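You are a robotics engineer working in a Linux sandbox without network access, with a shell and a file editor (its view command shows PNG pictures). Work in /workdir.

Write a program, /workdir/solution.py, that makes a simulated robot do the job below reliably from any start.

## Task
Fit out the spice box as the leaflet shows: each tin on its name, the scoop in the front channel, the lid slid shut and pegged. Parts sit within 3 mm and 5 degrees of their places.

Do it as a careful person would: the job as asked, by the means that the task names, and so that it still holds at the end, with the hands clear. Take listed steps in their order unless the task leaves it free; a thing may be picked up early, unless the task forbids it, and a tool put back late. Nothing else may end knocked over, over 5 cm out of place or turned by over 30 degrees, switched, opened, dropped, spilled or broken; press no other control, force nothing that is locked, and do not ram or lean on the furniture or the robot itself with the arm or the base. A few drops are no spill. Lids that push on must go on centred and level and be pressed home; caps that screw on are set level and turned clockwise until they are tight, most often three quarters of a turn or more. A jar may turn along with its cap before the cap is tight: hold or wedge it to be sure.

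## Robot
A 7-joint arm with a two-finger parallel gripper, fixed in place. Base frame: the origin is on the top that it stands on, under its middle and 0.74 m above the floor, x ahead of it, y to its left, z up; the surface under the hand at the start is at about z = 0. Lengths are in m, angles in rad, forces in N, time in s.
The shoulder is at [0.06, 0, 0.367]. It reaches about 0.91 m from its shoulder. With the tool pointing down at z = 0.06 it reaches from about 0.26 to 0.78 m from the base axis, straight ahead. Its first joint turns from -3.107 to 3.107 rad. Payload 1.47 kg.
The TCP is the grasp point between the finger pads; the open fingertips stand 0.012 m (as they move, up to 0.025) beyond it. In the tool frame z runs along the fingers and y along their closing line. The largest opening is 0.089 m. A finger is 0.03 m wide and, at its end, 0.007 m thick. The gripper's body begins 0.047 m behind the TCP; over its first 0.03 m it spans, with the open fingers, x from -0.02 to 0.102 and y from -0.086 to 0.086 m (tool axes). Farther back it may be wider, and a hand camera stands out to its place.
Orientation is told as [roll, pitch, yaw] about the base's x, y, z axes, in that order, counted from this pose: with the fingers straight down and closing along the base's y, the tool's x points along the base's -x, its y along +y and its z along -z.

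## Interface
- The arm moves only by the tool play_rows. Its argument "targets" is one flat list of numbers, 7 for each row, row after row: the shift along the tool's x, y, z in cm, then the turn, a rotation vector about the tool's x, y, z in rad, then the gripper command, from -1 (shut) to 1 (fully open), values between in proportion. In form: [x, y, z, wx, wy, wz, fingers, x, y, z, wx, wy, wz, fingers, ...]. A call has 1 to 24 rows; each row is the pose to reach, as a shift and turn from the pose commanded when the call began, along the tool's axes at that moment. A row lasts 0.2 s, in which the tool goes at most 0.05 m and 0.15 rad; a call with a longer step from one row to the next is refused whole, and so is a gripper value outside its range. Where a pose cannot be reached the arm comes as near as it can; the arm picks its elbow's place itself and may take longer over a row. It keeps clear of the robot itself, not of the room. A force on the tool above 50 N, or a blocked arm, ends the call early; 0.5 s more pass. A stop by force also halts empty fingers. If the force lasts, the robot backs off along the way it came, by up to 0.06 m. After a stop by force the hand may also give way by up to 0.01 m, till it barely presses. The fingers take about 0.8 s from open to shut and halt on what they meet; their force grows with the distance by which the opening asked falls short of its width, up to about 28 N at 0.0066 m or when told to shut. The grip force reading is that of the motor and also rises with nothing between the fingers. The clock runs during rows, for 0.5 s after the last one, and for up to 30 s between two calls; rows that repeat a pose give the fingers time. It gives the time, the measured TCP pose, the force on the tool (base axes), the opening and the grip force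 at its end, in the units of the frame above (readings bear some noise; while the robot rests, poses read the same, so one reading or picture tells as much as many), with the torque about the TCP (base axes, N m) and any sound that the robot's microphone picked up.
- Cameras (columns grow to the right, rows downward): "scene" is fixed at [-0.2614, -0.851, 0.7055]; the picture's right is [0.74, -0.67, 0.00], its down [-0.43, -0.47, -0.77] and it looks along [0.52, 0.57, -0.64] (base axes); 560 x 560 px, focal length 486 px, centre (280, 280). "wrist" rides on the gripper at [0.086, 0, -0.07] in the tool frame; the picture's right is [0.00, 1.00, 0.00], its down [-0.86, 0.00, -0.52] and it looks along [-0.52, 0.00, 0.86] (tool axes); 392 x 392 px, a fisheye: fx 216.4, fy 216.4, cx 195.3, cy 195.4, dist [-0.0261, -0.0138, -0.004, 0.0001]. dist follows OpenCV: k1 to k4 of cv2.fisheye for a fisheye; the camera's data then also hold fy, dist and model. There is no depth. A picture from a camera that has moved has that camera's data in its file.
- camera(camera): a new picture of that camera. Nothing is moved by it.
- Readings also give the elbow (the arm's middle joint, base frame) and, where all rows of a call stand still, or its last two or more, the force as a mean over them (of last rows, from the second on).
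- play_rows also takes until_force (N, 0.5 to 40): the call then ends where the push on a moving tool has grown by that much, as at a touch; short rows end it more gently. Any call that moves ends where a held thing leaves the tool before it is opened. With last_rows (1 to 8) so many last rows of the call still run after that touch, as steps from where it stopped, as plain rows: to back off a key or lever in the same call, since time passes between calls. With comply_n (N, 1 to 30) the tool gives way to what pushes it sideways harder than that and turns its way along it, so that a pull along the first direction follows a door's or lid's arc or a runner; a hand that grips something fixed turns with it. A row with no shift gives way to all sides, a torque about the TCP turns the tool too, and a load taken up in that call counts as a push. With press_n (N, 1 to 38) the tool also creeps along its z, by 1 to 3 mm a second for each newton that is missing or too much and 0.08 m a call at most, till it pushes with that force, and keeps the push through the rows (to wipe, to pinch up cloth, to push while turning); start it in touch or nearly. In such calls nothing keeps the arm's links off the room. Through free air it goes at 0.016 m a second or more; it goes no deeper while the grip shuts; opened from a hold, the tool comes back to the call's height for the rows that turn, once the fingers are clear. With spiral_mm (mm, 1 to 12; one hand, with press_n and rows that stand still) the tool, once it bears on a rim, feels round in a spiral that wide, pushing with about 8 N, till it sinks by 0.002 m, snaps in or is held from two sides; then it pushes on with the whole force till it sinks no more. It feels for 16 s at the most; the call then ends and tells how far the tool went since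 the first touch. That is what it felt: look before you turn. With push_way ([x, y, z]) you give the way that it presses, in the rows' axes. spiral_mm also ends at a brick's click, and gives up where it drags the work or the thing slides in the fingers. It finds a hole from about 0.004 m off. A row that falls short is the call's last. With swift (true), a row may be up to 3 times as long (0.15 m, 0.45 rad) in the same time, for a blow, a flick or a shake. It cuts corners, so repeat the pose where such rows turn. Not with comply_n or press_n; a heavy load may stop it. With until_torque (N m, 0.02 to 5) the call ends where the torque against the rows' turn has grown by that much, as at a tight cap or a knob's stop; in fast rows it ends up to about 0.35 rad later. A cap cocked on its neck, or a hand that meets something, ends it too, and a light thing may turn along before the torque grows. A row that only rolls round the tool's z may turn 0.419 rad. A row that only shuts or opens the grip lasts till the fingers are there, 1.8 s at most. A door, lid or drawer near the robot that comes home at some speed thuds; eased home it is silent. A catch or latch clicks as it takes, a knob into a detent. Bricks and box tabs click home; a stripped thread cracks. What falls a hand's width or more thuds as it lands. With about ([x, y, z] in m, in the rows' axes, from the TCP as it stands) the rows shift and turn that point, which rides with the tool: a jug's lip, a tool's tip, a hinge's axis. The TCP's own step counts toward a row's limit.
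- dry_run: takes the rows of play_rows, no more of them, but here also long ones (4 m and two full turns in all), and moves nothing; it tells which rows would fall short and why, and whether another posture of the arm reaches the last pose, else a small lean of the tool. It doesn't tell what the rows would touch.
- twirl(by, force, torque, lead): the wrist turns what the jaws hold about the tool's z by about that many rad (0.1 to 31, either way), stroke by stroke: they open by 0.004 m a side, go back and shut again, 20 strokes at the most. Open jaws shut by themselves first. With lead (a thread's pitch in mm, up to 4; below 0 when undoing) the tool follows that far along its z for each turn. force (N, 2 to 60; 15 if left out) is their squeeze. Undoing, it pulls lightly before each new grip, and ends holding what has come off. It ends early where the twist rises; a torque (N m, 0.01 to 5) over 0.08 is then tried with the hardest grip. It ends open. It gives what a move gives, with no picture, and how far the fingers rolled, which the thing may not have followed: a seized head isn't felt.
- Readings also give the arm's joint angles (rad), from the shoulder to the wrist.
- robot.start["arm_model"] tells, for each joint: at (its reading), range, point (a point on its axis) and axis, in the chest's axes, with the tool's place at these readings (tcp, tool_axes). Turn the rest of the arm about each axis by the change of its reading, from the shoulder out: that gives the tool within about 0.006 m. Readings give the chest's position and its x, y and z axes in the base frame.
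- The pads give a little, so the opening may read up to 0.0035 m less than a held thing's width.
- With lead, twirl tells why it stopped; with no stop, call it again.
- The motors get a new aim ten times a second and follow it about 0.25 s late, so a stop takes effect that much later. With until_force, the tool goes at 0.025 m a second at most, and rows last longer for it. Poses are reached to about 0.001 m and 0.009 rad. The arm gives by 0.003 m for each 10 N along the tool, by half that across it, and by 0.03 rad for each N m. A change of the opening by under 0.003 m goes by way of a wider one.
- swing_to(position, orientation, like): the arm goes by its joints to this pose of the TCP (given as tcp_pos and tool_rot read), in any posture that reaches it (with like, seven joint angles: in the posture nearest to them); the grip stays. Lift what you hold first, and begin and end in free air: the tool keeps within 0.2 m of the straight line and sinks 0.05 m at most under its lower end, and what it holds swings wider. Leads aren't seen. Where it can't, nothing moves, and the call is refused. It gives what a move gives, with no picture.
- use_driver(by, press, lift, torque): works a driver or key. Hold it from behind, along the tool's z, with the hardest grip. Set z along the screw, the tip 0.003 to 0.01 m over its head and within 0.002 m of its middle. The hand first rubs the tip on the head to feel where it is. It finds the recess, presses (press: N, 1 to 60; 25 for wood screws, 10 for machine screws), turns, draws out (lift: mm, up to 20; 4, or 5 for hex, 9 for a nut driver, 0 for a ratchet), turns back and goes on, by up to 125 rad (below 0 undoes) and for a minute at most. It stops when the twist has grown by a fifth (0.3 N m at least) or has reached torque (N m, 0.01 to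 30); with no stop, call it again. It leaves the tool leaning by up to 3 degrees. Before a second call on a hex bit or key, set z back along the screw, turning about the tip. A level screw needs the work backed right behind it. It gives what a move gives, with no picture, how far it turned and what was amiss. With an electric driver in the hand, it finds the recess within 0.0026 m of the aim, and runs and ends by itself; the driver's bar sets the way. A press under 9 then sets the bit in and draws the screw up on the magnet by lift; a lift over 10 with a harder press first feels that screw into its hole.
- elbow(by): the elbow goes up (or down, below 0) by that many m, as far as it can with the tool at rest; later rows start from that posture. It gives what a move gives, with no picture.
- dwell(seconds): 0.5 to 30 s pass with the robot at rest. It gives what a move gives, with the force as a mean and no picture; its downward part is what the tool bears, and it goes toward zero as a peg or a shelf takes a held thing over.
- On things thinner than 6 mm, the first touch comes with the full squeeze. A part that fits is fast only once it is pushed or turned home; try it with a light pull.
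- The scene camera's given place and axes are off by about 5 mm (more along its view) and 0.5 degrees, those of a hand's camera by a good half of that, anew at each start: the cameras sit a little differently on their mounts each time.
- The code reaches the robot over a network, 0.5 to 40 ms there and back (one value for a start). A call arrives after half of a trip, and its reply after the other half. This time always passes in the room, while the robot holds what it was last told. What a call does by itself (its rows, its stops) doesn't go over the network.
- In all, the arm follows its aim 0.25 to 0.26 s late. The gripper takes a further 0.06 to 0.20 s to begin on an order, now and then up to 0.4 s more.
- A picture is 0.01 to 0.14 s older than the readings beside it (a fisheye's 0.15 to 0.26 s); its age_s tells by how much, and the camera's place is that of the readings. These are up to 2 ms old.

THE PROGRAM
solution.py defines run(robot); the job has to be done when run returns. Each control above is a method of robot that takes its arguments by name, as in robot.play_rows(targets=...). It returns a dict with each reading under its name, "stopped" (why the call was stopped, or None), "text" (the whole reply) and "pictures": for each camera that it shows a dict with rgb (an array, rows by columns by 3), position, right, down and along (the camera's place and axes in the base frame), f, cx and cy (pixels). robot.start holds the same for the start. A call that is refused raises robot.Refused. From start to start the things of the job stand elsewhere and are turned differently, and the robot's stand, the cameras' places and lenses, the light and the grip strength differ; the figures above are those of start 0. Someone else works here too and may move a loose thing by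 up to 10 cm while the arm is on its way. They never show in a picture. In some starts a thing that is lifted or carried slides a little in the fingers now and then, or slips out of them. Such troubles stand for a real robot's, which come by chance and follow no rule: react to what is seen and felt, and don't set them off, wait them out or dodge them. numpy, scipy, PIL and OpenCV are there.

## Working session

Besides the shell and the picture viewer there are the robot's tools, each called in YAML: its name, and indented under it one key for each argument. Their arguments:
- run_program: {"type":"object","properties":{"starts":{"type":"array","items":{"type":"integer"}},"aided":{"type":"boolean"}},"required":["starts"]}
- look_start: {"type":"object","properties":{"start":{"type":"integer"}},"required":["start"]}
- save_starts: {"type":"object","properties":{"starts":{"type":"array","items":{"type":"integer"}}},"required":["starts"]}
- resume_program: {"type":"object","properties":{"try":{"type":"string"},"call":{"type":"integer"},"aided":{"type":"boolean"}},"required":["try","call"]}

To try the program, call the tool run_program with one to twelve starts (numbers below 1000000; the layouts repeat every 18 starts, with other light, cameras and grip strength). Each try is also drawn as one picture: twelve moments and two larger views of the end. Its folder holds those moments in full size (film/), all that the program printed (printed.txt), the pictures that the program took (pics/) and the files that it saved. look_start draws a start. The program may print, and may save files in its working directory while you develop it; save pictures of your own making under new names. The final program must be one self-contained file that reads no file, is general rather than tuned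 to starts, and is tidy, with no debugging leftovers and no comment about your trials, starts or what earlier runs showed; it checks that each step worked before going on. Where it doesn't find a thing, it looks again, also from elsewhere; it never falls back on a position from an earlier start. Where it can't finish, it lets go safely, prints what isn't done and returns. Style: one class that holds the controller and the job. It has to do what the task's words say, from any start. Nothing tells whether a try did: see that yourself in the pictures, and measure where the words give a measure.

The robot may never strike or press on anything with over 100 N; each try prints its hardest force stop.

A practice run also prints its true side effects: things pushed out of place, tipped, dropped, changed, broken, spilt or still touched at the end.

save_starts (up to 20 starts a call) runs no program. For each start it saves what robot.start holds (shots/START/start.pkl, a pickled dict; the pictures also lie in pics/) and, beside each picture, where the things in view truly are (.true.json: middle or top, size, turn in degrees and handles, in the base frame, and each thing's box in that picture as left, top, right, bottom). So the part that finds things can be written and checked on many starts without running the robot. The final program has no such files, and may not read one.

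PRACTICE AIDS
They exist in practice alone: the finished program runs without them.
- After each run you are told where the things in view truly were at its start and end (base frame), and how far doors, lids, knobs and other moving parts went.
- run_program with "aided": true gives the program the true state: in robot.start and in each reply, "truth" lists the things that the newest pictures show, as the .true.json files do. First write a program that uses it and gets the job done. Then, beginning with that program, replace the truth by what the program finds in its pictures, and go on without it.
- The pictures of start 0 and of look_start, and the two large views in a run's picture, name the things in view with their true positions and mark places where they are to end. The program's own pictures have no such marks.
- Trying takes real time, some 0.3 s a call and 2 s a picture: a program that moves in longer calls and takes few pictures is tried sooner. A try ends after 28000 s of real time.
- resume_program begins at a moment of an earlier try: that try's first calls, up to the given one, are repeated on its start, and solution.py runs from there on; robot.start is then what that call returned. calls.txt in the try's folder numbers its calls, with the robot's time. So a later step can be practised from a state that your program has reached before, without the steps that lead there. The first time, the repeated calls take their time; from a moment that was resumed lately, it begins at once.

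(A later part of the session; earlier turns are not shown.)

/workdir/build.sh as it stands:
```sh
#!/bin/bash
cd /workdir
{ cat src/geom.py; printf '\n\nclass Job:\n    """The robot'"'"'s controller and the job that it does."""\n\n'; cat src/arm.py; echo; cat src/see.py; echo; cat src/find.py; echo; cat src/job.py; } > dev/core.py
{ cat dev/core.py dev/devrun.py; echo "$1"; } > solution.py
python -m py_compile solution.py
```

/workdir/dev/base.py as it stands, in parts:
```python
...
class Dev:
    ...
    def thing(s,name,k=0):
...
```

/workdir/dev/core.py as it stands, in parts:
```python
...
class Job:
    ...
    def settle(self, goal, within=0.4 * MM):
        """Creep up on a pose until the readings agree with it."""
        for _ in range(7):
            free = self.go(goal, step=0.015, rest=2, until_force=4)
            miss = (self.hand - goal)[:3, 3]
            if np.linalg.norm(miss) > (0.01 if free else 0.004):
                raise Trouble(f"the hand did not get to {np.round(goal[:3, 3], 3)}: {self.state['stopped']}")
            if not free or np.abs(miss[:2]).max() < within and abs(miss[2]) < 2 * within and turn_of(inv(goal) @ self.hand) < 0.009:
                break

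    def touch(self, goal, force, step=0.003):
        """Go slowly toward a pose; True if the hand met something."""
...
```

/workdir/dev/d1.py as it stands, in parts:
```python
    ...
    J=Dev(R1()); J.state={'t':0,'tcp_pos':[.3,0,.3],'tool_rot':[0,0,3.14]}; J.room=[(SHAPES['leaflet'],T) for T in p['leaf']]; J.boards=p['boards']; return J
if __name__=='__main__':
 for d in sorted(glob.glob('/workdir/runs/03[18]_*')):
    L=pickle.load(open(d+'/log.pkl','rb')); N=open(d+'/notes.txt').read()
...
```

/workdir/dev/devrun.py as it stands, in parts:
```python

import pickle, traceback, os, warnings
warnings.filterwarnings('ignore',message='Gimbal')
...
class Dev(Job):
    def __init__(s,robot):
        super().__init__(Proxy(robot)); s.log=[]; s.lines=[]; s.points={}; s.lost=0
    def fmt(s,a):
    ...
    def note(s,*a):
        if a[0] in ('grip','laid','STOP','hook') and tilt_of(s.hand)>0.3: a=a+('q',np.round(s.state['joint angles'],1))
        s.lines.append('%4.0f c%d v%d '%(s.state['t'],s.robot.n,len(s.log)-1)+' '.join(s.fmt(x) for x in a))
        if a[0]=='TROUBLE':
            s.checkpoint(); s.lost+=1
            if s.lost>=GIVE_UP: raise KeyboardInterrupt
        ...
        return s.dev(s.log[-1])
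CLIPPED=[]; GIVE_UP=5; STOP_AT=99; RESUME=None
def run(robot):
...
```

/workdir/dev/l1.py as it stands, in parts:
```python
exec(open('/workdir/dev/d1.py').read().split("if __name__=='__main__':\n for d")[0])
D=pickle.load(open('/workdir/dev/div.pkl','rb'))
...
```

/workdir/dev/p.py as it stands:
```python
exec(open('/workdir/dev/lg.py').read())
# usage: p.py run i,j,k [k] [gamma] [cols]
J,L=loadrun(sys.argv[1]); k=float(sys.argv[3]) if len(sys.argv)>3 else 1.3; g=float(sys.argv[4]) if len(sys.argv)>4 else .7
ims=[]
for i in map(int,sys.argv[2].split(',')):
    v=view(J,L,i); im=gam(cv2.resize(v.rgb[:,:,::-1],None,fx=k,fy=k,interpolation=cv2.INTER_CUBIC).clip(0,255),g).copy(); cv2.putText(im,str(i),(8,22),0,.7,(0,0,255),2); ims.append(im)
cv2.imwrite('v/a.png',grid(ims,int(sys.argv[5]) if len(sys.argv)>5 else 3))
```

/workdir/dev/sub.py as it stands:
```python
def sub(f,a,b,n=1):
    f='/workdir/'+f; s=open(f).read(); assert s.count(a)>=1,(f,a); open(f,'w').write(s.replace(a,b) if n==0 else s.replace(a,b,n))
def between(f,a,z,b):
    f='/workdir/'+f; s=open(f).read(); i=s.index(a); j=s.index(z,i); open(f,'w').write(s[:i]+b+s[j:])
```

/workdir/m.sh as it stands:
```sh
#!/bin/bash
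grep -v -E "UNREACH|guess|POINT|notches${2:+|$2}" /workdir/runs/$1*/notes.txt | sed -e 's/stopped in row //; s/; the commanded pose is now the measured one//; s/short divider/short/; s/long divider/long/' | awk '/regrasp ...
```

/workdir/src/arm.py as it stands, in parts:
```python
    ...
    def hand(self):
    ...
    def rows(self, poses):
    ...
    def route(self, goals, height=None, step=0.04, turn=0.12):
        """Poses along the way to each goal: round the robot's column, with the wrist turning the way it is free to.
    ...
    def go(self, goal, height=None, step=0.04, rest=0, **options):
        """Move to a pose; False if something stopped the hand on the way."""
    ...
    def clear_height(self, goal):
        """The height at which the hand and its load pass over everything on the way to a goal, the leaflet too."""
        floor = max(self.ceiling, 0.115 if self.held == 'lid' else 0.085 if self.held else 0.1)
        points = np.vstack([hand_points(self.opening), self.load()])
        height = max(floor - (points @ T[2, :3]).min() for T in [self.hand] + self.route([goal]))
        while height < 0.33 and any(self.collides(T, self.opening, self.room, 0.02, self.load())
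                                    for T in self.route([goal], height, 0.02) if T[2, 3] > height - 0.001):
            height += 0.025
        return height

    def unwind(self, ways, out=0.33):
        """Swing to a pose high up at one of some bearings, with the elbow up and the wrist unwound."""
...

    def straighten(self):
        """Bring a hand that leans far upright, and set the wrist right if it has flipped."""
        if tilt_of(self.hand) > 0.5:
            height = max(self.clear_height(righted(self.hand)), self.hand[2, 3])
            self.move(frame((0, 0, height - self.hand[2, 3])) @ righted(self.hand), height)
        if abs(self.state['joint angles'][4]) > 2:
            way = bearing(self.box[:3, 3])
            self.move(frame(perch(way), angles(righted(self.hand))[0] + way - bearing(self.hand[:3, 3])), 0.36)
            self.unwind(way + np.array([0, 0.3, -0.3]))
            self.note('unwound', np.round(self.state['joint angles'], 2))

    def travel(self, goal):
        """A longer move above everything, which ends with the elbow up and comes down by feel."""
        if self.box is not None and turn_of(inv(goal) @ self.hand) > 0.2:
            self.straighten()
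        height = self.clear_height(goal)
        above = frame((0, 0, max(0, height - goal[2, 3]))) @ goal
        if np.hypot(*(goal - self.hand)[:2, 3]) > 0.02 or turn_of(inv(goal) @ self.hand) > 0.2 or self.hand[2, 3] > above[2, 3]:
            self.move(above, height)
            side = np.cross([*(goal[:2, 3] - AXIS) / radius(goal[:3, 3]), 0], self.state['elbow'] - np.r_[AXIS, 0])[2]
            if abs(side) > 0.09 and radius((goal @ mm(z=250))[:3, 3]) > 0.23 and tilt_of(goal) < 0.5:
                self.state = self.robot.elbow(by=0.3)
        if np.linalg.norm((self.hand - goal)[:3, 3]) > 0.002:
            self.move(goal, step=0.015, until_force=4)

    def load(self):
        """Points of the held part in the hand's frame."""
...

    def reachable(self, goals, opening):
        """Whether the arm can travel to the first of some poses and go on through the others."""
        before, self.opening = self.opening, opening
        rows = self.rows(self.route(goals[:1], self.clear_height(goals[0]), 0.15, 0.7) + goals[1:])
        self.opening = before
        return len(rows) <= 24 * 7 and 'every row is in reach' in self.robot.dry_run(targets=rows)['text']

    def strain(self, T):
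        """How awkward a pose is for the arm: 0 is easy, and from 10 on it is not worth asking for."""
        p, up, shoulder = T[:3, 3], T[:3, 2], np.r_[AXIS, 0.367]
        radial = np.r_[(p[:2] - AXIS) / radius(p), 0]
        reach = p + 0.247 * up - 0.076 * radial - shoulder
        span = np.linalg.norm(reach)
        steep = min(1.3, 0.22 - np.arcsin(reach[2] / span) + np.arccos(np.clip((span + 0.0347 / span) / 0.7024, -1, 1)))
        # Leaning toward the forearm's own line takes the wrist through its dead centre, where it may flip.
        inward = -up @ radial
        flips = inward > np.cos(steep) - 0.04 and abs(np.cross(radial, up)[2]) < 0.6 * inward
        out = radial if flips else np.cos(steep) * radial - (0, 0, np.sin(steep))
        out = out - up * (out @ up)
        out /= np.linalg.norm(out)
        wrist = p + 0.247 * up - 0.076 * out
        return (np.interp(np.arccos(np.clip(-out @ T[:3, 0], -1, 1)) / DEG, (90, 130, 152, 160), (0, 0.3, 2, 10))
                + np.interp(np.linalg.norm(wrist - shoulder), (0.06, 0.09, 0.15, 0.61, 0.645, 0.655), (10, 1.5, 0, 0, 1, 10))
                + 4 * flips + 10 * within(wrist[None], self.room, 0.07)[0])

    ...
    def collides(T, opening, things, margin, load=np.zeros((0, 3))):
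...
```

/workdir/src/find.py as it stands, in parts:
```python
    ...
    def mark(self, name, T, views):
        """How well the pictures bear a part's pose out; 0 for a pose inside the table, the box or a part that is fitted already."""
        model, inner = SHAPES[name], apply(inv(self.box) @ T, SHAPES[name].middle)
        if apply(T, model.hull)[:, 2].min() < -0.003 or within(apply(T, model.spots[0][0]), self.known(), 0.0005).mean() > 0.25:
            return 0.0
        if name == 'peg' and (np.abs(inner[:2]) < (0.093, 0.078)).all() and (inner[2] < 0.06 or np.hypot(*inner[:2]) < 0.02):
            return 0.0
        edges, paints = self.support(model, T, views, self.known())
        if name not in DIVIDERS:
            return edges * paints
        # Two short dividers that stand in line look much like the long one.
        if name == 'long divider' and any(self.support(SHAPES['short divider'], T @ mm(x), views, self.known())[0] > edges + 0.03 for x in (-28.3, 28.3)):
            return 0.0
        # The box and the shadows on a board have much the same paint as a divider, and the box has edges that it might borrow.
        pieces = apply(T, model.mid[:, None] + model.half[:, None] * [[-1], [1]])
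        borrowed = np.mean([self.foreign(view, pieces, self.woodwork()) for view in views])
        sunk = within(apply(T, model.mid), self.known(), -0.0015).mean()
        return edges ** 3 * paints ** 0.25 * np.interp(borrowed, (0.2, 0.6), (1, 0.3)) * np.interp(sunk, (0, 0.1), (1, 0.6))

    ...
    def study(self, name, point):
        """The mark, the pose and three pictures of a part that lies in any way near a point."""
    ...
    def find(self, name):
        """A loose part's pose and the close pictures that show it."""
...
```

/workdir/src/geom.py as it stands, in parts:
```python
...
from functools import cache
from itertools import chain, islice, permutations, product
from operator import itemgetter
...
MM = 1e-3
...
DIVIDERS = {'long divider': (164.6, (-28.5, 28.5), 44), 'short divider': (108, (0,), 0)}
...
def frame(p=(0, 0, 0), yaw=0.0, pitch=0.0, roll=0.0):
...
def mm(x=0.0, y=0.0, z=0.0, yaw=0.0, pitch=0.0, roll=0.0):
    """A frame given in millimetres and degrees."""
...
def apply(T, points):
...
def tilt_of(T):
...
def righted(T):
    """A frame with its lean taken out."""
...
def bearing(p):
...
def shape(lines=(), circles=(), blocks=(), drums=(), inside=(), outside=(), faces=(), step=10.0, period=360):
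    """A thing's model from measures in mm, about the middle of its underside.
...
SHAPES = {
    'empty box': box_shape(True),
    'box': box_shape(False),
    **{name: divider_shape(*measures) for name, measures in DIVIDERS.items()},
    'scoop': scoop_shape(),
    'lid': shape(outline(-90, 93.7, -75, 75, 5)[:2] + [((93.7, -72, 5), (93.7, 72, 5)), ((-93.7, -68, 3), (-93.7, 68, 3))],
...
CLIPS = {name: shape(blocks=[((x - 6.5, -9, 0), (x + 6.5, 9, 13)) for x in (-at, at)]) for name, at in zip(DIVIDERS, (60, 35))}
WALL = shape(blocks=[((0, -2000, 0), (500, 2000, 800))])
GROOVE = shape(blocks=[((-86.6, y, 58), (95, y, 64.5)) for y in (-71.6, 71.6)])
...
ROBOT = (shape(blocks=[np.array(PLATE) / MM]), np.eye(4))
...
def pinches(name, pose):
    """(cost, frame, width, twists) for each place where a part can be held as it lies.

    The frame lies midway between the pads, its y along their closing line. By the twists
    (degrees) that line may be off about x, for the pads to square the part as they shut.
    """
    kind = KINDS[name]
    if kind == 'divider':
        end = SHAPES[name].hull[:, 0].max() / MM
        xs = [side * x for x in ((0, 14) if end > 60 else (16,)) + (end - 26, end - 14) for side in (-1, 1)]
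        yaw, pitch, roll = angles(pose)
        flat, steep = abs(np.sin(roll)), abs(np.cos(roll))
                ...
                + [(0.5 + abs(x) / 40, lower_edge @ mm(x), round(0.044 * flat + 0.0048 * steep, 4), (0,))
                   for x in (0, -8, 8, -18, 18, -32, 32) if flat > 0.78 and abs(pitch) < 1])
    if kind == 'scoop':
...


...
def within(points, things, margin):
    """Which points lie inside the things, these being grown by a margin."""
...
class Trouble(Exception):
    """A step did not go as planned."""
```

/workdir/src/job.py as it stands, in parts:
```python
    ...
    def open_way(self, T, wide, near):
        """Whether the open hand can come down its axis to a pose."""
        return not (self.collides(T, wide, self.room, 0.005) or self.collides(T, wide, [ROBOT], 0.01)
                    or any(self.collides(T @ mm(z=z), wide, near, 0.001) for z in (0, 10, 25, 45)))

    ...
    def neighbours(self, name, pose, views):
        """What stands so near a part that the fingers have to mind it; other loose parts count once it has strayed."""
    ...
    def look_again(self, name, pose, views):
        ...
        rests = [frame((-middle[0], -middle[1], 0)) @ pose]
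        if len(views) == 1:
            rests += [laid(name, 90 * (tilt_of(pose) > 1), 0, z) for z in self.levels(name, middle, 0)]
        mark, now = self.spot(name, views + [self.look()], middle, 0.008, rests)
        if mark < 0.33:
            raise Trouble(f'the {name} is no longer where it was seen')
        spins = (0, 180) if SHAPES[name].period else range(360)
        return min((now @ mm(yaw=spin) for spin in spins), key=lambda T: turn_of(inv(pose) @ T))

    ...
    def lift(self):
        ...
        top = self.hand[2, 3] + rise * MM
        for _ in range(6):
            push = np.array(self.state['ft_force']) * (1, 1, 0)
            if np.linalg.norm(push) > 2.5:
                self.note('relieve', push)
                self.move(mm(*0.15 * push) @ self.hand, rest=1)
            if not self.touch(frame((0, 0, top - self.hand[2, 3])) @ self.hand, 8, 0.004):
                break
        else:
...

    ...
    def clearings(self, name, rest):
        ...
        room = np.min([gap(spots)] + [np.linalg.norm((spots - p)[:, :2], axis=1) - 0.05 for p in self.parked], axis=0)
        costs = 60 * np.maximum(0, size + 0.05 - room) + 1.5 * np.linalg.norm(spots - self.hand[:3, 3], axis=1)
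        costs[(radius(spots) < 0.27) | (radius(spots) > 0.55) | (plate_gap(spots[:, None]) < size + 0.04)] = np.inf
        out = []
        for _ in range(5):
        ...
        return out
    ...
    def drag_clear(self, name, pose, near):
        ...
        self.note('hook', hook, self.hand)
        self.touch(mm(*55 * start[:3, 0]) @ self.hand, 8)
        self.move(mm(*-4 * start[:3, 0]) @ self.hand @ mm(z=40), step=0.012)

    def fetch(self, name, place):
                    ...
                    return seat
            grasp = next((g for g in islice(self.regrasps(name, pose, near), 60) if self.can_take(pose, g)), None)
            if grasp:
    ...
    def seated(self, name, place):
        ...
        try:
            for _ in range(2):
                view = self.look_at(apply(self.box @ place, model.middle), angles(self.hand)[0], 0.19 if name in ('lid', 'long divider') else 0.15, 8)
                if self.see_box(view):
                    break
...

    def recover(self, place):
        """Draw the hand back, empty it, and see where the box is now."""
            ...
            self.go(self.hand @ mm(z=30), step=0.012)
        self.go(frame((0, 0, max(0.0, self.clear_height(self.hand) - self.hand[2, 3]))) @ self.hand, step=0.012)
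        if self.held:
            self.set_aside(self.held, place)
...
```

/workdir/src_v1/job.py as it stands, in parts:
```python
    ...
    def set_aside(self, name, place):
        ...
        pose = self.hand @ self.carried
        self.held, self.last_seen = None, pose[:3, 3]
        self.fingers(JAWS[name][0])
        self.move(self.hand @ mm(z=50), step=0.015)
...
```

```bash
cd /workdir && python - <<'EOF'
exec(open('/workdir/dev/sub.py').read())
between('src/arm.py',"    def straighten(self):","    def travel(",'''    def escape(self):
        """Work the hand upward by whatever way is open, then swing the arm into an easy posture over the box."""
        for _ in range(8):
            out = [frame(apply(frame(yaw=bearing(self.hand[:3, 3]) + turn), np.array([0.05, 0, 0.04]))) for turn in (0, 1, -1, 2, -2)]
            steps = (shift @ self.hand for shift in [mm(z=60)] + out if self.hand[2, 3] < 0.34)
            step = next((T for T in steps if not self.collides(T, self.opening, self.room, 0.01) and self.in_reach([T])), None)
            if step is None or not self.go(step, step=0.02):
                break
        self.unwind(bearing(self.box[:3, 3]) + np.array([0, 0.3, -0.3, 0.6, -0.6]))
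        self.note('unwound', np.round(self.state['joint angles'], 2))

    def straighten(self):
        """Bring a hand that leans far upright, and set the arm right if its wrist has flipped or its elbow has sunk."""
        stuck = False
        if tilt_of(self.hand) > 0.5:
            height = max(self.clear_height(righted(self.hand)), self.hand[2, 3])
            upright = frame((0, 0, height - self.hand[2, 3])) @ righted(self.hand)
            stuck = not (self.in_reach(self.route([upright], height, 0.05, 0.3)) and self.go(upright, height))
        if stuck or abs(self.state['joint angles'][4]) > 2 or self.state['elbow'][2] < 0.33:
            self.escape()

''')
between('src/arm.py',"    def reachable(self","    def strain(",'''    def in_reach(self, poses):
        return len(poses) <= 24 and 'every row is in reach' in self.robot.dry_run(targets=self.rows(poses))['text']

    def reachable(self, goals, opening):
        """Whether the arm can travel to the first of some poses and go on through the others."""
        before, self.opening = self.opening, opening
        able = self.in_reach(self.route(goals[:1], self.clear_height(goals[0]), 0.15, 0.7) + goals[1:])
        self.opening = before
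        return able

''')
sub('src/arm.py','''        while height < 0.33 and any(self.collides(T, self.opening, self.room, 0.02, self.load())''','''        leaflet = [thing for thing in self.room if thing[0] is not WALL]
        while height < 0.33 and any(self.collides(T, self.opening, leaflet, 0.02, self.load())''')
sub('src/geom.py',"WALL = shape(blocks=[((0, -2000, 0)","WALL = shape(blocks=[((-20, -2000, 0)")
sub('src/job.py',"return not (self.collides(T, wide, self.room, 0.005) or self.collides(T, wide, [ROBOT], 0.01)","return not (any(self.collides(T @ mm(z=z), wide, self.room, 0.005) for z in (0, 60)) or self.collides(T, wide, [ROBOT], 0.01)")
sub('src/job.py',"+ 1.5 * np.linalg.norm(spots - self.hand[:3, 3], axis=1)\n","+ 1.5 * np.linalg.norm(spots - self.hand[:3, 3], axis=1)\n        costs += 1.5 * within(spots + (0, 0, 0.01), self.room, size + 0.15)\n")
sub('src/job.py','''        for _ in range(6):
            near = self.neighbours(name, pose, views)
''','''        for _ in range(6):
            if len(views) > 1:
                self.last_seen = apply(pose, SHAPES[name].middle) * (1, 1, 0)
                self.ceiling = max(self.ceiling, apply(pose, SHAPES[name].hull)[:, 2].max() + 0.015)
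            near = self.neighbours(name, pose, views)
''')
sub('src/job.py','''        self.go(frame((0, 0, max(0.0, self.clear_height(self.hand) - self.hand[2, 3]))) @ self.hand, step=0.012)
        if self.held:''','''        free = self.go(frame((0, 0, max(0.0, self.clear_height(self.hand) - self.hand[2, 3]))) @ self.hand, step=0.012)
        if self.box is not None and (again or not free):
            self.escape()
        if self.held:''')
sub('src/job.py',"    def recover(self, place):","    def recover(self, place, again=False):")
sub('src/job.py','''            for _ in range(2):
                try:
                    self.recover(place)''','''            for again in (False, True):
                try:
                    self.recover(place, again)''')
sub('dev/devrun.py',"        if a[0]=='TROUBLE':","        if s.state['t']>T_MAX or time.time()-s.t0>R_MAX: s.lines.append('TIMEOUT'); raise KeyboardInterrupt\n        if a[0]=='TROUBLE':")
sub('dev/devrun.py',"s.lost=0","s.lost=0; s.t0=time.time()")
sub('dev/devrun.py',"import pickle, traceback, os, warnings","import pickle, traceback, os, warnings, time")
sub('dev/devrun.py',"CLIPPED=[];","T_MAX=3500; R_MAX=5000; CLIPPED=[];")
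EOF
./build.sh; ./m.sh 039_start4 spot | grep -n -B14 -A1 -E "TROUBLE.*(go in|meet)" | cut -c1-130 | awk '/down /{c++; if(c%4)next} {print}' | head -30;  ./m.sh 039_start10 spot | grep -B4 "did not close"; python - <<'EOF'
import pickle,glob,numpy as np
print(open('/workdir/runs/041_start15/printed.txt').read()[-10:])
EOF
```

```text
33-/workdir/runs/039_start4/notes.txt: 461 c252 v31 wall 1.0 -3.3
37-/workdir/runs/039_start4/notes.txt: 483 c273 v31 down short <0.7 0.2 48.2|0.2 0.3 0.1>
41-/workdir/runs/039_start4/notes.txt: 511 c299 v31 down short <-1.1 0.6 42.7|-0.2 -0.1 -0.1>
45-/workdir/runs/039_start4/notes.txt: 536 c323 v31 down short <1.2 0.3 42.2|0.2 0.2 0.0>
47:/workdir/runs/039_start4/notes.txt: 543 c330 v31 TROUBLE the short does not go in
48-/workdir/runs/039_start4/notes.txt: 544 c332 v31 park 0.0 0.4 <80.0 320.0 0.0|0.0 0.0 0.0> <60.9 320.0 50.0|180.0 -0.1 0.0>
--
67-/workdir/runs/039_start4/notes.txt: 794 c476 v46 laid <211.4 257.0 52.6|96.4 78.0 92.0> q [ 1.1  0.7  0.1  2.  -0.4  1.3  3. ]
68-/workdir/runs/039_start4/notes.txt: 809 c487 v48 standing (np.float32(0.91763425), np.float32(0.78427505)) <209.7 254.9 53.4|95
69-/workdir/runs/039_start4/notes.txt: 809 c487 v48 FOUND [ 1.3  0.7 -0.3] tilt 90/90 inbox [-103.  -45.   53.]
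70-/workdir/runs/039_start4/notes.txt: 809 c487 v48 regrasp 2.1 <-50.7 0.0 43.0|180.0 50.0 0.0> 0.0048 0.0248 #1
71-/workdir/runs/039_start4/notes.txt: 830 c497 v48 grip short 0.0047 <-0.6 -0.2 0.2|-0.1 0.1 -0.3> False q [ 1.   0.4 -0.4  2.3  
72-/workdir/runs/039_start4/notes.txt: 834 c502 v48 park 1.0 2.4 <100.0 480.0 0.0|-20.0 0.0 0.0> <52.5 497.3 43.6|160.0 50.1 -0.0>
73-/workdir/runs/039_start4/notes.txt: 859 c511 v48 laid <100.5 479.8 -0.4|-20.2 -0.2 -0.0> q [ 1.7  1.   0.2  1.5 -0.8  1.4  2.7]
74-/workdir/runs/039_start4/notes.txt: 885 c530 v52 inspect short 0.6 <101.7 475.9 0.1|-20.2 0.2 -1.4>
75-/workdir/runs/039_start4/notes.txt: 885 c530 v52 FOUND [ 1.   1.7 -0.1] tilt 0/1 inbox [-334. -156.   22.]
76-/workdir/runs/039_start4/notes.txt: 885 c531 v52 take short 0.0 <122.9 469.4 50.1|-20.2 0.2 -1.4>
77-/workdir/runs/039_start4/notes.txt: 919 c542 v53 grip short 0.0048 <-0.6 0.4 -0.6|-0.4 -0.2 0.2> False
78-/workdir/runs/039_start4/notes.txt: 931 c550 v54 truth [ 2.5  0.1 -6.3] tilt 9 exp 0 w 4.8
79-/workdir/runs/039_start4/notes.txt: 942 c557 v54 gauge 5.9 13.9
80-/workdir/runs/039_start4/notes.txt: 954 c565 v54 gauge -5.9 -0.0
81:/workdir/runs/039_start4/notes.txt: 968 c572 v54 TROUBLE the short did not meet the box's wall
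82-/workdir/runs/039_start4/notes.txt: 969 c574 v54 park 0.0 0.5 <80.0 320.0 0.0|-100.0 0.0 0.0> <75.0 291.2 52.8|-100.0 7.8 -0.0>
 221 c151 v23 FOUND [ 0.7 -0.5  0. ] tilt 90/89 inbox [31. 14. 57.]
 221 c151 v23 regrasp 6.9 <3.9 25.4 22.4|140.0 -0.5 89.4> 0.0441 0.0561 #1
 270 c165 v23 STOP 1: the held thing left the tool <319.6 -183.3 85.2|150.5 -40.0 0.3> q [-0.4  0.5 -0.2  2.1  0.   1.2 -0.1]
 271 c166 v23 grip short 0.0221 <2.5 0.4 1.5|-0.2 -0.1 0.1> False q [-0.4  0.5 -0.2  2.1  0.   1.2 -0.1]
 271 c166 v23 TROUBLE the fingers did not close on the short
--
 364 c207 v34 inspect short 0.53 <333.3 -152.2 57.2|-38.0 -0.0 89.9>
 364 c207 v34 FOUND [ 1.2 -0.5 -0.2] tilt 90/90 inbox [19. 16. 57.]
 364 c207 v34 regrasp 7.0 <-0.2 26.1 22.0|150.0 -0.0 89.9> 0.044 0.056 #1
 412 c222 v34 grip short 0.0222 <1.5 2.7 2.1|-0.1 0.2 -0.2> False q [-0.7  0.4  0.1  2.3  0.   0.9  0.1]
 412 c222 v34 TROUBLE the fingers did not close on the short
03  0.65]
```

```bash
cd /workdir && python - <<'EOF'
exec(open('/workdir/dev/sub.py').read())
sub('src/geom.py',"for x in (0, -8, 8, -18, 18, -32, 32) if flat > 0.78 and abs(pitch) < 1])","for x in (0, -12, 12, -18, 18, -32, 32, -42, 42) if flat > 0.78 and abs(pitch) < 1 and min(abs(x - n) for n in notches) > 11])")
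sub('src/geom.py',"        end = SHAPES[name].hull[:, 0].max() / MM\n","        end, notches = DIVIDERS[name][0] / 2, DIVIDERS[name][1]\n")
EOF
./build.sh "GIVE_UP=6"
```

```text
(no output)
```

run_program:
  starts: [42,48,50,57,67,56,71,52]
  aided: true

```text
start 42: the program ran to its end; ended at 1281 s after 921 calls; force stops 0; side effects: none; picture: runs/042_start42/film.png
truly, at the start (base frame, m): spice box middle [0.403, 0.068, 0.035], turned -141.0 degrees; long divider middle [0.289, -0.214, 0.032], turned -135.0 degrees; short divider middle [0.381, -0.207, 0.032], turned -135.0 degrees; short divider middle [0.282, -0.306, 0.032], turned -135.0 degrees; turmeric tin middle [0.633, 0.259, 0.033], turned -127.0 degrees; chilli tin middle [0.619, 0.142, 0.033], turned -145.0 degrees; cumin tin middle [0.698, 0.308, 0.033], turned -136.0 degrees; kokum tin middle [0.684, 0.191, 0.033], turned -154.0 degrees; salt tin middle [0.562, 0.193, 0.033], turned 15.0 degrees; coriander tin middle [0.772, 0.237, 0.033], turned 19.0 degrees; spice scoop middle [0.581, 0.327, 0.022], turned -143.0 degrees; sliding lid middle [0.209, -0.101, 0.024], turned -135.0 degrees; lid peg middle [0.109, -0.19, 0.029], turned -135.0 degrees
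truly, at the end (base frame, m): spice box middle [0.404, 0.067, 0.035], turned -128.0 degrees; sliding lid middle [0.403, 0.066, 0.072], turned -128.0 degrees; lid peg middle [0.35, -0.001, 0.061], turned -83.0 degrees; divider board middle [0.244, -0.168, 0.016], turned -135.0 degrees; spice box leaflet middle [0.746, -0.038, 0.133], turned -136.0 degrees; tin board middle [0.639, 0.251, 0.008], turned -143.0 degrees
Mishap: the fingers did not close on the kokum.
Mishap: the peg slipped out of the fingers.
The spice box is fitted out, shut and pegged.
fitted 12

start 48: the program ran to its end; ended at 1227 s after 825 calls; force stops 0; side effects: none; picture: runs/042_start48/film.png
truly, at the start (base frame, m): spice box middle [0.284, 0.235, 0.035], turned -63.0 degrees; long divider middle [0.406, -0.047, 0.032], turned -90.0 degrees; short divider middle [0.466, 0.023, 0.032], turned -90.0 degrees; short divider middle [0.466, -0.117, 0.032], turned -90.0 degrees; turmeric tin middle [0.348, 0.536, 0.033], turned -140.0 degrees; chilli tin middle [0.421, 0.457, 0.033], turned -91.0 degrees; cumin tin middle [0.333, 0.619, 0.033], turned -82.0 degrees; kokum tin middle [0.433, 0.54, 0.033], turned -154.0 degrees; salt tin middle [0.336, 0.455, 0.033], turned -64.0 degrees; coriander tin middle [0.418, 0.621, 0.033], turned -109.0 degrees; spice scoop middle [0.238, 0.542, 0.021], turned -123.0 degrees; sliding lid middle [0.269, -0.023, 0.024], turned -90.0 degrees; lid peg middle [0.261, -0.233, 0.018], turned -142.0 degrees; spice box leaflet middle [0.597, 0.418, 0.133], turned -89.0 degrees; tin board middle [0.345, 0.537, 0.008], turned -89.0 degrees; divider board middle [0.341, -0.047, 0.016], turned -90.0 degrees
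truly, at the end (base frame, m): spice box middle [0.284, 0.235, 0.035], turned -63.0 degrees; sliding lid middle [0.286, 0.233, 0.072], turned -63.0 degrees; lid peg middle [0.324, 0.158, 0.061], turned 35.0 degrees; divider board middle [0.34, -0.047, 0.016], turned -90.0 degrees; spice box leaflet middle [0.613, 0.414, 0.133], turned -91.0 degrees; tin board middle [0.394, 0.535, 0.008], turned -91.0 degrees
Mishap: the long divider slipped out of the fingers.
Mishap: the cumin slipped out of the fingers.
The spice box is fitted out, shut and pegged.
fitted 12

start 50: the program ran to its end; ended at 1225 s after 775 calls; force stops 0; side effects: none; picture: runs/042_start50/film.png
truly, at the start (base frame, m): spice box middle [0.274, 0.238, 0.035], turned -77.0 degrees; long divider middle [0.379, -0.054, 0.032], turned -91.0 degrees; short divider middle [0.44, 0.016, 0.032], turned -91.0 degrees; short divider middle [0.438, -0.124, 0.032], turned -91.0 degrees; turmeric tin middle [0.285, 0.528, 0.033], turned -87.0 degrees; chilli tin middle [0.35, 0.43, 0.033], turned -105.0 degrees; cumin tin middle [0.303, 0.608, 0.033], turned -96.0 degrees; kokum tin middle [0.384, 0.497, 0.033], turned 148.0 degrees; salt tin middle [0.267, 0.448, 0.033], turned -78.0 degrees; coriander tin middle [0.386, 0.59, 0.033], turned -123.0 degrees; spice scoop middle [0.202, 0.547, 0.022], turned -103.0 degrees; sliding lid middle [0.261, -0.002, 0.024], turned 72.0 degrees; lid peg middle [0.212, -0.232, 0.018], turned -100.0 degrees; tin board middle [0.295, 0.526, 0.008], turned -103.0 degrees; spice box leaflet middle [0.559, 0.362, 0.133], turned -91.0 degrees
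truly, at the end (base frame, m): spice box middle [0.274, 0.238, 0.035], turned -77.0 degrees; sliding lid middle [0.274, 0.236, 0.072], turned -77.0 degrees; lid peg middle [0.295, 0.154, 0.061], turned 115.0 degrees; divider board middle [0.314, -0.053, 0.016], turned -91.0 degrees; spice box leaflet middle [0.559, 0.362, 0.133], turned -90.0 degrees; tin board middle [0.295, 0.526, 0.008], turned -103.0 degrees
Mishap: the short divider slipped out of the fingers.
Mishap: the short divider slipped out of the fingers.
Mishap: the hand did not get to [0.426 0.166 0.048]: stopped in row 3: the force on the tool changed by as much as was asked; the commanded pose now lies on the row's line, as far along as the tool got.
The spice box is fitted out, shut and pegged.
fitted 12

start 57: the program ran to its end; ended at 845 s after 600 calls; force stops 0; side effects: none; picture: runs/042_start57/film.png
truly, at the start (base frame, m): spice box middle [0.264, 0.293, 0.035], turned -93.0 degrees; long divider middle [0.364, 0.011, 0.032], turned -91.0 degrees; short divider middle [0.426, 0.08, 0.032], turned -91.0 degrees; short divider middle [0.423, -0.06, 0.032], turned -91.0 degrees; turmeric tin middle [0.26, 0.562, 0.033], turned -69.0 degrees; chilli tin middle [0.352, 0.488, 0.033], turned -87.0 degrees; cumin tin middle [0.253, 0.644, 0.033], turned -78.0 degrees; kokum tin middle [0.345, 0.569, 0.033], turned -96.0 degrees; salt tin middle [0.268, 0.48, 0.033], turned -60.0 degrees; coriander tin middle [0.338, 0.651, 0.033], turned -105.0 degrees; spice scoop middle [0.176, 0.554, 0.022], turned -85.0 degrees; sliding lid middle [0.228, 0.038, 0.024], turned -91.0 degrees; lid peg middle [0.217, -0.19, 0.018], turned 179.0 degrees; tin board middle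 [0.27, 0.563, 0.008], turned -85.0 degrees
truly, at the end (base frame, m): spice box middle [0.264, 0.294, 0.035], turned -93.0 degrees; sliding lid middle [0.264, 0.291, 0.072], turned -93.0 degrees; lid peg middle [0.26, 0.207, 0.061], turned 44.0 degrees; divider board middle [0.299, 0.013, 0.016], turned -91.0 degrees; spice box leaflet middle [0.557, 0.378, 0.133], turned -89.0 degrees; tin board middle [0.27, 0.563, 0.008], turned -85.0 degrees
The spice box is fitted out, shut and pegged.
fitted 12

start 67: the program ran to its end; ended at 938 s after 681 calls; force stops 0; side effects: none; picture: runs/042_start67/film.png
truly, at the start (base frame, m): spice box middle [0.328, 0.28, 0.035], turned -86.0 degrees; long divider middle [0.408, 0.005, 0.032], turned -93.0 degrees; short divider middle [0.471, 0.072, 0.032], turned -93.0 degrees; short divider middle [0.464, -0.068, 0.032], turned -93.0 degrees; turmeric tin middle [0.304, 0.541, 0.033], turned -78.0 degrees; chilli tin middle [0.384, 0.435, 0.033], turned -29.0 degrees; cumin tin middle [0.31, 0.639, 0.033], turned 100.0 degrees; kokum tin middle [0.389, 0.534, 0.033], turned -105.0 degrees; salt tin middle [0.298, 0.459, 0.033], turned -69.0 degrees; coriander tin middle [0.395, 0.616, 0.033], turned -114.0 degrees; spice scoop middle [0.219, 0.547, 0.022], turned -94.0 degrees; sliding lid middle [0.272, 0.036, 0.024], turned -93.0 degrees; lid peg middle [0.258, -0.098, 0.029], turned -93.0 degrees; divider board middle [0.343, 0.008, 0.016], turned -93.0 degrees; spice box leaflet middle [0.594, 0.441, 0.133], turned -87.0 degrees; tin board middle [0.314, 0.54, 0.008], turned -94.0 degrees
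truly, at the end (base frame, m): spice box middle [0.328, 0.28, 0.035], turned -85.0 degrees; sliding lid middle [0.328, 0.276, 0.072], turned -86.0 degrees; lid peg middle [0.334, 0.192, 0.061], turned 102.0 degrees; divider board middle [0.344, 0.008, 0.016], turned -93.0 degrees; spice box leaflet middle [0.594, 0.441, 0.133], turned -87.0 degrees; tin board middle [0.314, 0.54, 0.008], turned -94.0 degrees
Mishap: the cumin slipped out of the fingers.
The spice box is fitted out, shut and pegged.
fitted 12

start 56: the program ran to its end; ended at 1072 s after 755 calls; force stops 0; side effects: none; picture: runs/042_start56/film.png
truly, at the start (base frame, m): spice box middle [0.248, 0.191, 0.035], turned -178.0 degrees; long divider middle [0.356, -0.047, 0.032], turned -90.0 degrees; short divider middle [0.416, 0.023, 0.032], turned -90.0 degrees; short divider middle [0.416, -0.117, 0.032], turned -90.0 degrees; turmeric tin middle [0.271, 0.54, 0.033], turned -92.0 degrees; chilli tin middle [0.327, 0.435, 0.033], turned -110.0 degrees; cumin tin middle [0.297, 0.618, 0.033], turned -101.0 degrees; kokum tin middle [0.352, 0.513, 0.033], turned -119.0 degrees; salt tin middle [0.258, 0.451, 0.033], turned -33.0 degrees; coriander tin middle [0.378, 0.591, 0.033], turned -128.0 degrees; spice scoop middle [0.191, 0.566, 0.022], turned -108.0 degrees; sliding lid middle [0.219, -0.023, 0.024], turned -90.0 degrees; lid peg middle [0.223, -0.192, 0.018], turned 159.0 degrees; tin board middle [0.281, 0.537, 0.008], turned -108.0 degrees; spice box leaflet middle [0.565, 0.365, 0.133], turned -93.0 degrees
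truly, at the end (base frame, m): spice box middle [0.285, 0.227, 0.035], turned 142.0 degrees; sliding lid middle [0.283, 0.228, 0.072], turned 142.0 degrees; lid peg middle [0.216, 0.281, 0.061], turned -140.0 degrees; tin board middle [0.281, 0.537, 0.008], turned -108.0 degrees; spice box leaflet middle [0.565, 0.365, 0.133], turned -93.0 degrees; divider board middle [0.29, -0.047, 0.016], turned -90.0 degrees
Mishap: the cumin slipped out of the fingers.
Mishap: the coriander is no longer where it was seen.
Mishap: the fingers met something on their way to the peg.
The spice box is fitted out, shut and pegged.
fitted 12

start 71: the program ran to its end; ended at 997 s after 720 calls; force stops 0; side effects: none; picture: runs/042_start71/film.png
truly, at the start (base frame, m): spice box middle [0.289, 0.208, 0.035], turned -112.0 degrees; long divider middle [0.366, -0.066, 0.032], turned -89.0 degrees; short divider middle [0.425, 0.005, 0.032], turned -89.0 degrees; short divider middle [0.427, -0.135, 0.032], turned -89.0 degrees; turmeric tin middle [0.277, 0.51, 0.033], turned -83.0 degrees; chilli tin middle [0.348, 0.415, 0.033], turned -101.0 degrees; cumin tin middle [0.29, 0.591, 0.033], turned -92.0 degrees; kokum tin middle [0.361, 0.496, 0.033], turned -110.0 degrees; salt tin middle [0.264, 0.429, 0.033], turned -74.0 degrees; coriander tin middle [0.374, 0.577, 0.033], turned -119.0 degrees; spice scoop middle [0.193, 0.523, 0.022], turned -99.0 degrees; sliding lid middle [0.229, -0.044, 0.024], turned -89.0 degrees; lid peg middle [0.199, -0.245, 0.018], turned -175.0 degrees; tin board middle [0.287, 0.508, 0.008], turned -99.0 degrees; spice box leaflet middle [0.548, 0.364, 0.133], turned -88.0 degrees
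truly, at the end (base frame, m): spice box middle [0.319, 0.213, 0.035], turned -110.0 degrees; sliding lid middle [0.318, 0.209, 0.072], turned -110.0 degrees; lid peg middle [0.289, 0.13, 0.061], turned 15.0 degrees; divider board middle [0.301, -0.067, 0.016], turned -89.0 degrees; spice box leaflet middle [0.548, 0.364, 0.133], turned -88.0 degrees; tin board middle [0.287, 0.508, 0.008], turned -99.0 degrees
Mishap: the scoop slipped out of the fingers.
The spice box is fitted out, shut and pegged.
fitted 12

start 52: the program ran to its end; ended at 1143 s after 738 calls; force stops 0; side effects: none; picture: runs/042_start52/film.png
truly, at the start (base frame, m): spice box middle [0.314, 0.098, 0.035], turned -25.0 degrees; long divider middle [0.608, -0.022, 0.032], turned -44.0 degrees; short divider middle [0.6, 0.07, 0.032], turned -44.0 degrees; short divider middle [0.7, -0.028, 0.032], turned -44.0 degrees; turmeric tin middle [0.156, 0.334, 0.033], turned -21.0 degrees; chilli tin middle [0.272, 0.353, 0.033], turned -39.0 degrees; cumin tin middle [0.086, 0.375, 0.033], turned 155.0 degrees; kokum tin middle [0.207, 0.402, 0.033], turned -48.0 degrees; salt tin middle [0.221, 0.285, 0.033], turned -12.0 degrees; coriander tin middle [0.141, 0.451, 0.033], turned -57.0 degrees; spice scoop middle [0.105, 0.266, 0.022], turned -37.0 degrees; sliding lid middle [0.495, -0.103, 0.024], turned -44.0 degrees; lid peg middle [0.624, -0.235, 0.007], turned 148.0 degrees; divider board middle [0.562, -0.068, 0.016], turned -44.0 degrees
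truly, at the end (base frame, m): spice box middle [0.313, 0.098, 0.035], turned -25.0 degrees; sliding lid middle [0.316, 0.097, 0.072], turned -25.0 degrees; lid peg middle [0.392, 0.061, 0.061], turned 92.0 degrees; divider board middle [0.562, -0.068, 0.016], turned -44.0 degrees; spice box leaflet middle [0.454, 0.419, 0.133], turned -44.0 degrees; tin board middle [0.162, 0.342, 0.008], turned -37.0 degrees
Mishap: the lid jams in its groove.
The spice box is fitted out, shut and pegged.
fitted 12
```

```bash
cd /workdir; python dev/fin.py 042 | grep -v park | cut -c1-200; cat > dev/mv.py <<'EOF'
# when did things other than the parts move?
exec(open('/workdir/dev/lg.py').read())
import glob
for d in sorted(glob.glob(f'/workdir/runs/{sys.argv[1]}*')):
    L=pickle.load(open(d+'/log.pkl','rb')); last={}
    for i,l in enumerate(L):
        for t in l['truth'] or []:
            if any(w in t['name'] for w in ('board','leaflet','spice box')):
                c=np.array(t['centre']); p=last.get(t['name'])
                if p is not None and np.linalg.norm(c-p[0])>0.0045: print(d[-11:],t['name'],'v%d t%d -> v%d t%d'%(p[1],p[2],i,l['t']),np.round((c-p[0])*1e3),'nfit',l['nfit'])
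                last[t['name']]=(c,i,l['t'])
EOF
python dev/mv.py 042
```

```text
042_start42 t 1226 lon(0,0|0) sho(0,1|0) sho(0,0|0) tur(0,1|0) chi(-1,1|5) cum(-1,1|-5) kok(1,2|0) sal(-1,1|1) cor(-1,-1|0) sco(-1,1|0) lid(-1,0|0)
       552 c407 v43 TROUBLE the fingers did not close on the kokum
      1094 c792 v90 STOP stopped in row 20: the held thing left the tool; the commanded pose is now the measured one <281.3 -116.9 137.1|165.0 -0.1 0.3>
      1094 c792 v90 TROUBLE the peg slipped out of the fingers
042_start48 t 1175 lon(1,1|0) sho(0,0|0) sho(1,0|0) tur(1,0|1) chi(0,0|0) cum(0,-1|0) kok(1,0|-5) sal(0,1|-1) cor(0,0|0) sco(0,0|0) lid(0,1|0)
       116 c70 v14 STOP stopped in row 20: the held thing left the tool; the commanded pose is now the measured one <359.9 80.6 139.9|-179.4 0.1 0.0>
       116 c70 v14 TROUBLE the long divider slipped out of the fingers
       665 c425 v46 STOP stopped in row 1: the held thing left the tool; the commanded pose is now the measured one <332.4 617.5 108.6|-82.0 0.0 -0.2>
       665 c425 v46 TROUBLE the cumin slipped out of the fingers
       932 c620 v67 hook <199.2 544.8 28.0|180.0 0.0 0.0> <199.3 545.6 28.3|179.5 -0.2 0.3>
042_start50 t 1188 lon(0,-1|0) sho(-1,0|1) sho(-1,0|0) tur(0,-1|1) chi(-1,1|2) cum(-1,0|0) kok(0,0|1) sal(0,1|1) cor(0,1|1) sco(-1,0|0) lid(0,0|0)
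       242 c153 v22 STOP stopped in row 19: the held thing left the tool; the commanded pose is now the measured one <317.0 132.1 142.2|163.9 0.3 -0.1>
       242 c153 v22 TROUBLE the short divider slipped out of the fingers
       326 c200 v30 STOP stopped in row 18: the held thing left the tool; the commanded pose is now the measured one <345.7 92.5 179.1|-143.5 7.7 -18.2> q [
       326 c200 v30 TROUBLE the short divider slipped out of the fingers
       370 c222 v35 TROUBLE the hand did not get to [0.426 0.166 0.048]: stopped in row 3: the force on the tool changed by as much as was asked; the comman
042_start52 t 1091 lon(0,0|0) sho(0,0|0) sho(0,0|0) tur(2,0|1) chi(1,1|1) cum(-1,1|0) kok(2,0|-1) sal(0,0|0) cor(0,0|0) sco(2,2|0) lid(0,1|0)
       852 c575 v69 TROUBLE the lid jams in its groove
042_start56 t 1039 lon(0,0|0) sho(0,0|0) sho(0,-1|0) tur(1,1|6) chi(1,0|0) cum(1,0|0) kok(-1,2|0) sal(-1,1|1) cor(1,-1|-1) sco(-1,0|0) lid(0,0|0)
       498 c347 v39 STOP stopped in row 8: the held thing left the tool; the commanded pose is now the measured one <279.3 545.6 146.7|-32.3 0.1 0.1>
       498 c347 v39 TROUBLE the cumin slipped out of the fingers
       733 c514 v60 TROUBLE the coriander is no longer where it was seen
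       982 c693 v84 TROUBLE the fingers met something on their way to the peg
042_start57 t 814 lon(1,0|0) sho(0,0|0) sho(0,-1|0) tur(-1,-1|0) chi(0,0|1) cum(0,0|-1) kok(0,0|1) sal(0,-1|-1) cor(-1,0|0) sco(1,-1|0) lid(1,0|0)
042_start67 t 891 lon(1,0|0) sho(0,1|0) sho(1,0|-1) tur(1,0|0) chi(2,1|1) cum(2,-1|-5) kok(0,1|1) sal(1,1|-4) cor(0,-1|0) sco(-1,-1|0) lid(1,-1|0)
       408 c290 v34 STOP stopped in row 1: the held thing left the tool; the commanded pose is now the measured one <310.5 636.8 109.7|-79.0 0.0 0.0>
       408 c290 v34 TROUBLE the cumin slipped out of the fingers
042_start71 t 951 lon(1,0|0) sho(1,0|-1) sho(1,0|0) tur(1,0|-1) chi(1,-1|0) cum(0,0|-1) kok(-1,1|1) sal(1,0|0) cor(0,0|0) sco(0,0|-1) lid(0,0|0)
       685 c502 v56 STOP stopped in row 12: the held thing left the tool; the commanded pose is now the measured one <255.2 314.6 133.6|-105.4 10.6 -0.8>
       685 c502 v56 SOUND thud
       685 c502 v56 TROUBLE the scoop slipped out of the fingers
042_start48 tin board v67 t916 -> v68 t941 [49. -2.  0.] nfit 9
042_start48 spice box leaflet v67 t916 -> v68 t941 [16. -4.  0.] nfit 9
042_start56 spice box v16 t103 -> v17 t131 [39. 40.  0.] nfit 0
042_start71 spice box v15 t94 -> v16 t99 [30.  5.  0.] nfit 0
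```

```bash
cd /workdir && grep -E "^ *(8[89][0-9]|9[0-9][0-9]|10[0-2][0-9]) " runs/042_start48/notes.txt | grep -v -E "guess|POINT" | cut -c1-210 | awk '/regrasp|UNREACH/{n++; if(n>6) next} {print}' | tail -22; python dev/p.py 042_start48 67,68,71 1.2 0.8 3
```

```text
 880 c586 v64 grip coriander 0.0141 <-0.2 -0.1 0.4|0.1 -0.1 -0.2> False
 890 c593 v65 truth [-1.6 -0.1 -0.1] tilt 0 exp 0 w 14.1
 890 c593 v65 hold coriander 0.75 <0.1 -0.2 -0.3|0.0 -2.0 -0.3> 0.76 <-0.0 -0.2 -0.3|0.0 -2.2 -0.2>
 902 c599 v65 down coriander <-0.1 0.1 0.0|0.3 0.0 -0.3>
 910 c607 v66 seated coriander 0.85 0.83 <-0.6 -0.4 0.2|0.0 0.0 0.0>
 916 c611 v67 spot scoop 0.58 <234.3 545.0 0.0|-121.9 0.0 0.0>
 932 c620 v67 hook <199.2 544.8 28.0|180.0 0.0 0.0> <199.3 545.6 28.3|179.5 -0.2 0.3>
 955 c635 v71 spot scoop 0.63 <287.3 544.3 16.0|-130.2 0.0 0.0>
 955 c636 v71 take scoop 0.6 <303.4 563.4 44.5|-130.2 0.0 0.0>
 963 c640 v72 spot scoop 0.59 <287.5 544.1 16.0|-129.8 0.0 0.0>
 974 c647 v72 grip scoop 0.0121 <-0.3 0.4 0.3|-0.2 0.1 -0.4> False
 984 c655 v73 truth [ 2.9  0.  -1.8] tilt 18 exp 14 w 12.1
 991 c659 v73 down scoop <-1.8 0.3 6.0|0.1 0.0 0.2>
 998 c667 v74 seated scoop 0.86 0.74 <2.0 1.5 0.0|-0.9 0.0 0.0>
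1007 c673 v74 press -0.5 [-2.8 -2.  -0. ] [-0.7, -0.4, -0.3]
1014 c678 v75 seated scoop 0.71 0.74 <-0.9 -0.5 0.0|-0.2 0.0 0.0>
1026 c683 v76 spot lid 0.74 <268.1 -25.2 10.0|-89.7 0.0 0.0>
1026 c684 v76 take lid 0.3 <268.1 -25.2 46.0|-89.7 0.0 0.0>
```

View /workdir/v/a.png

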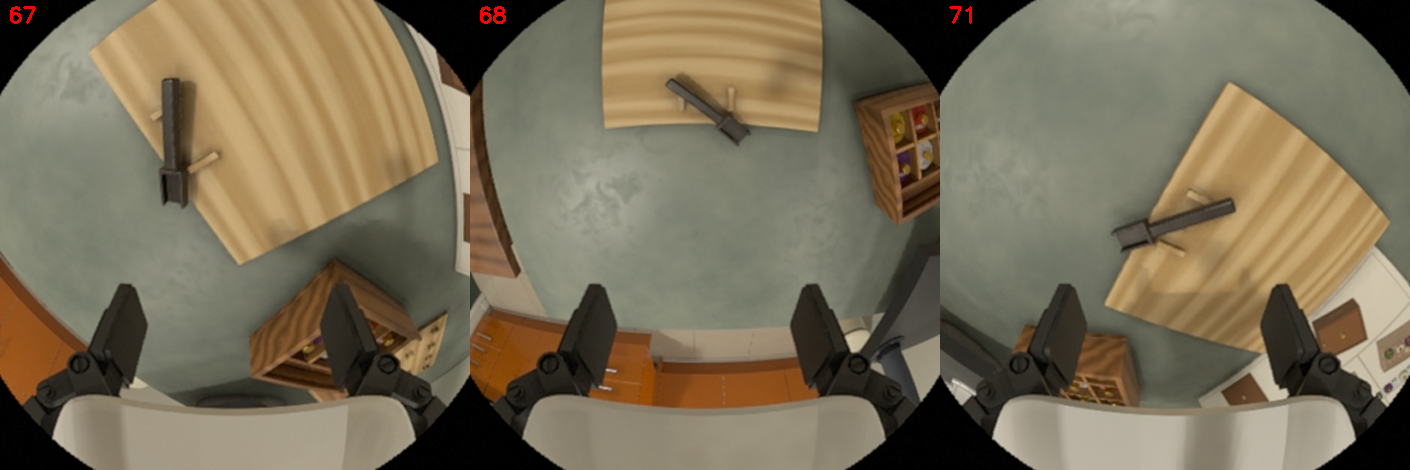

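```bash
cd /workdir && cat > dev/y1.py <<'EOF'
exec(open('/workdir/dev/d1.py').read().split("if __name__=='__main__':\n for d")[0])
out=[]
for d in sorted(glob.glob('/workdir/runs/038_*')+glob.glob('/workdir/runs/042_*')+glob.glob('/workdir/runs/031_*')):
    L=pickle.load(open(d+'/log.pkl','rb')); N=open(d+'/notes.txt').read(); row=[]
    for m in re.finditer(r'v(\d+) take (turmeric|chilli|cumin|kokum|salt|coriander) [\d.]+ <(.*?)>',N):
        i=int(m.group(1)); n=m.group(2); a=[float(x) for x in m.group(3).replace('|',' ').split()]
        if not L[i]['truth']: continue
        ts=[t for t in L[i]['truth'] if n in t['name']]
        if not ts: continue
        e=(a[3]-ts[0]['yaw']+45)%90-45; row.append('%s %.0f'%(n[:3],e))
        sp=re.findall(r'v%d (?:spot|inspect) %s [\d.]+ <(.*?)>'%(i,n),N)
        if sp and ts[0]['tilt']<2:
            k=i if 'v%d spot'%i in N and 'v%d spot'%(i-1) in N or True else i
            out.append(dict(run=d,i=i,n=n,l=L[i],l2=L[i+1],T=mm(*[float(x) for x in sp[-1].replace('|',' ').split()]),yaw=ts[0]['yaw'],e=e))
    print(d[-11:],' '.join(row))
pickle.dump(out,open('/workdir/dev/letters2.pkl','wb'))
EOF
python dev/y1.py; python - <<'EOF'
exec(open('/workdir/dev/sub.py').read())
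sub('src/job.py','''            grasp = next((g for g in islice(self.regrasps''','''            if len(views) == 1:
                self.last_seen = None
                mark, pose, views = self.study(name, apply(pose, SHAPES[name].middle))
                if mark > 0.36:
                    continue
                raise Trouble(f'the {name} is not where it seemed to be')
            grasp = next((g for g in islice(self.regrasps''')
sub('src/job.py',"                self.last_seen = None\n                mark, pose","                mark, pose")
sub('src/job.py',"        for _ in range(6):\n            if len(views) > 1:","        for _ in range(7):\n            if len(views) > 1:")
sub('src/job.py',"        self.touch(mm(*55 * start[:3, 0]) @ self.hand, 8)\n","""        stations = [mm(*far * start[:3, 0]) @ self.hand for far in range(5, 56, 5)]
        free = list(takewhile(lambda T: not self.collides(mm(z=1) @ T, 0.0, near + self.room, 0.0), stations))
        self.touch((free or stations[:1])[-1], 1.5)
""")
sub('src/geom.py',"permutations, product","permutations, product, takewhile")
sub('src/find.py','''        if name not in DIVIDERS:
            return edges * paints
''','''        paints *= 1 - 0.8 * within(apply(T, model.hull), self.boards, -0.004).mean()
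        if name not in DIVIDERS:
            return edges * paints
''')
EOF
```

```text
031_start16 tur -7 chi 3 cum -3 kok -6 sal 2 cor -5
/031_start2 
/031_start5 tur -5 chi 1 cum -2 kok 2 sal 4 cor -3 cor 2
/031_start9 tur -3 chi 3 cum -2 kok -4 sal 7 cor 1
038_start36 tur 1 chi 0 cum -0 kok -0 sal 0 cor 0
038_start42 
038_start43 
038_start44 
038_start48 
038_start49 tur -2 chi -0 cum 0 cum 0 kok 0 sal -0 cor -0
038_start50 tur 0 chi -0 cum 0 kok -0 sal 0 cor -0
038_start53 tur 0 chi -0 cum -0 kok -0 sal 0 cor -0
042_start42 tur 0 chi -0 cum 0 kok 0 kok -0 sal -0 cor 0
042_start48 tur 0 chi -0 cum 0 cum 0 kok 0 sal 2 cor 0
042_start50 tur 0 chi -0 cum 0 kok -0 sal 0 cor 0
042_start52 tur 0 chi -0 cum -0 kok 0 sal 1 cor -0
042_start56 tur -1 chi -1 cum -0 cum 0 kok -0 sal 0 cor -0 cor 0
042_start57 tur 0 chi -1 cum 0 kok -1 sal 1 cor 0
042_start67 tur -0 chi -0 cum 1 cum 1 kok -0 sal 0 cor 0
042_start71 tur 0 chi -1 cum 0 kok -2 sal 0 cor -1
```

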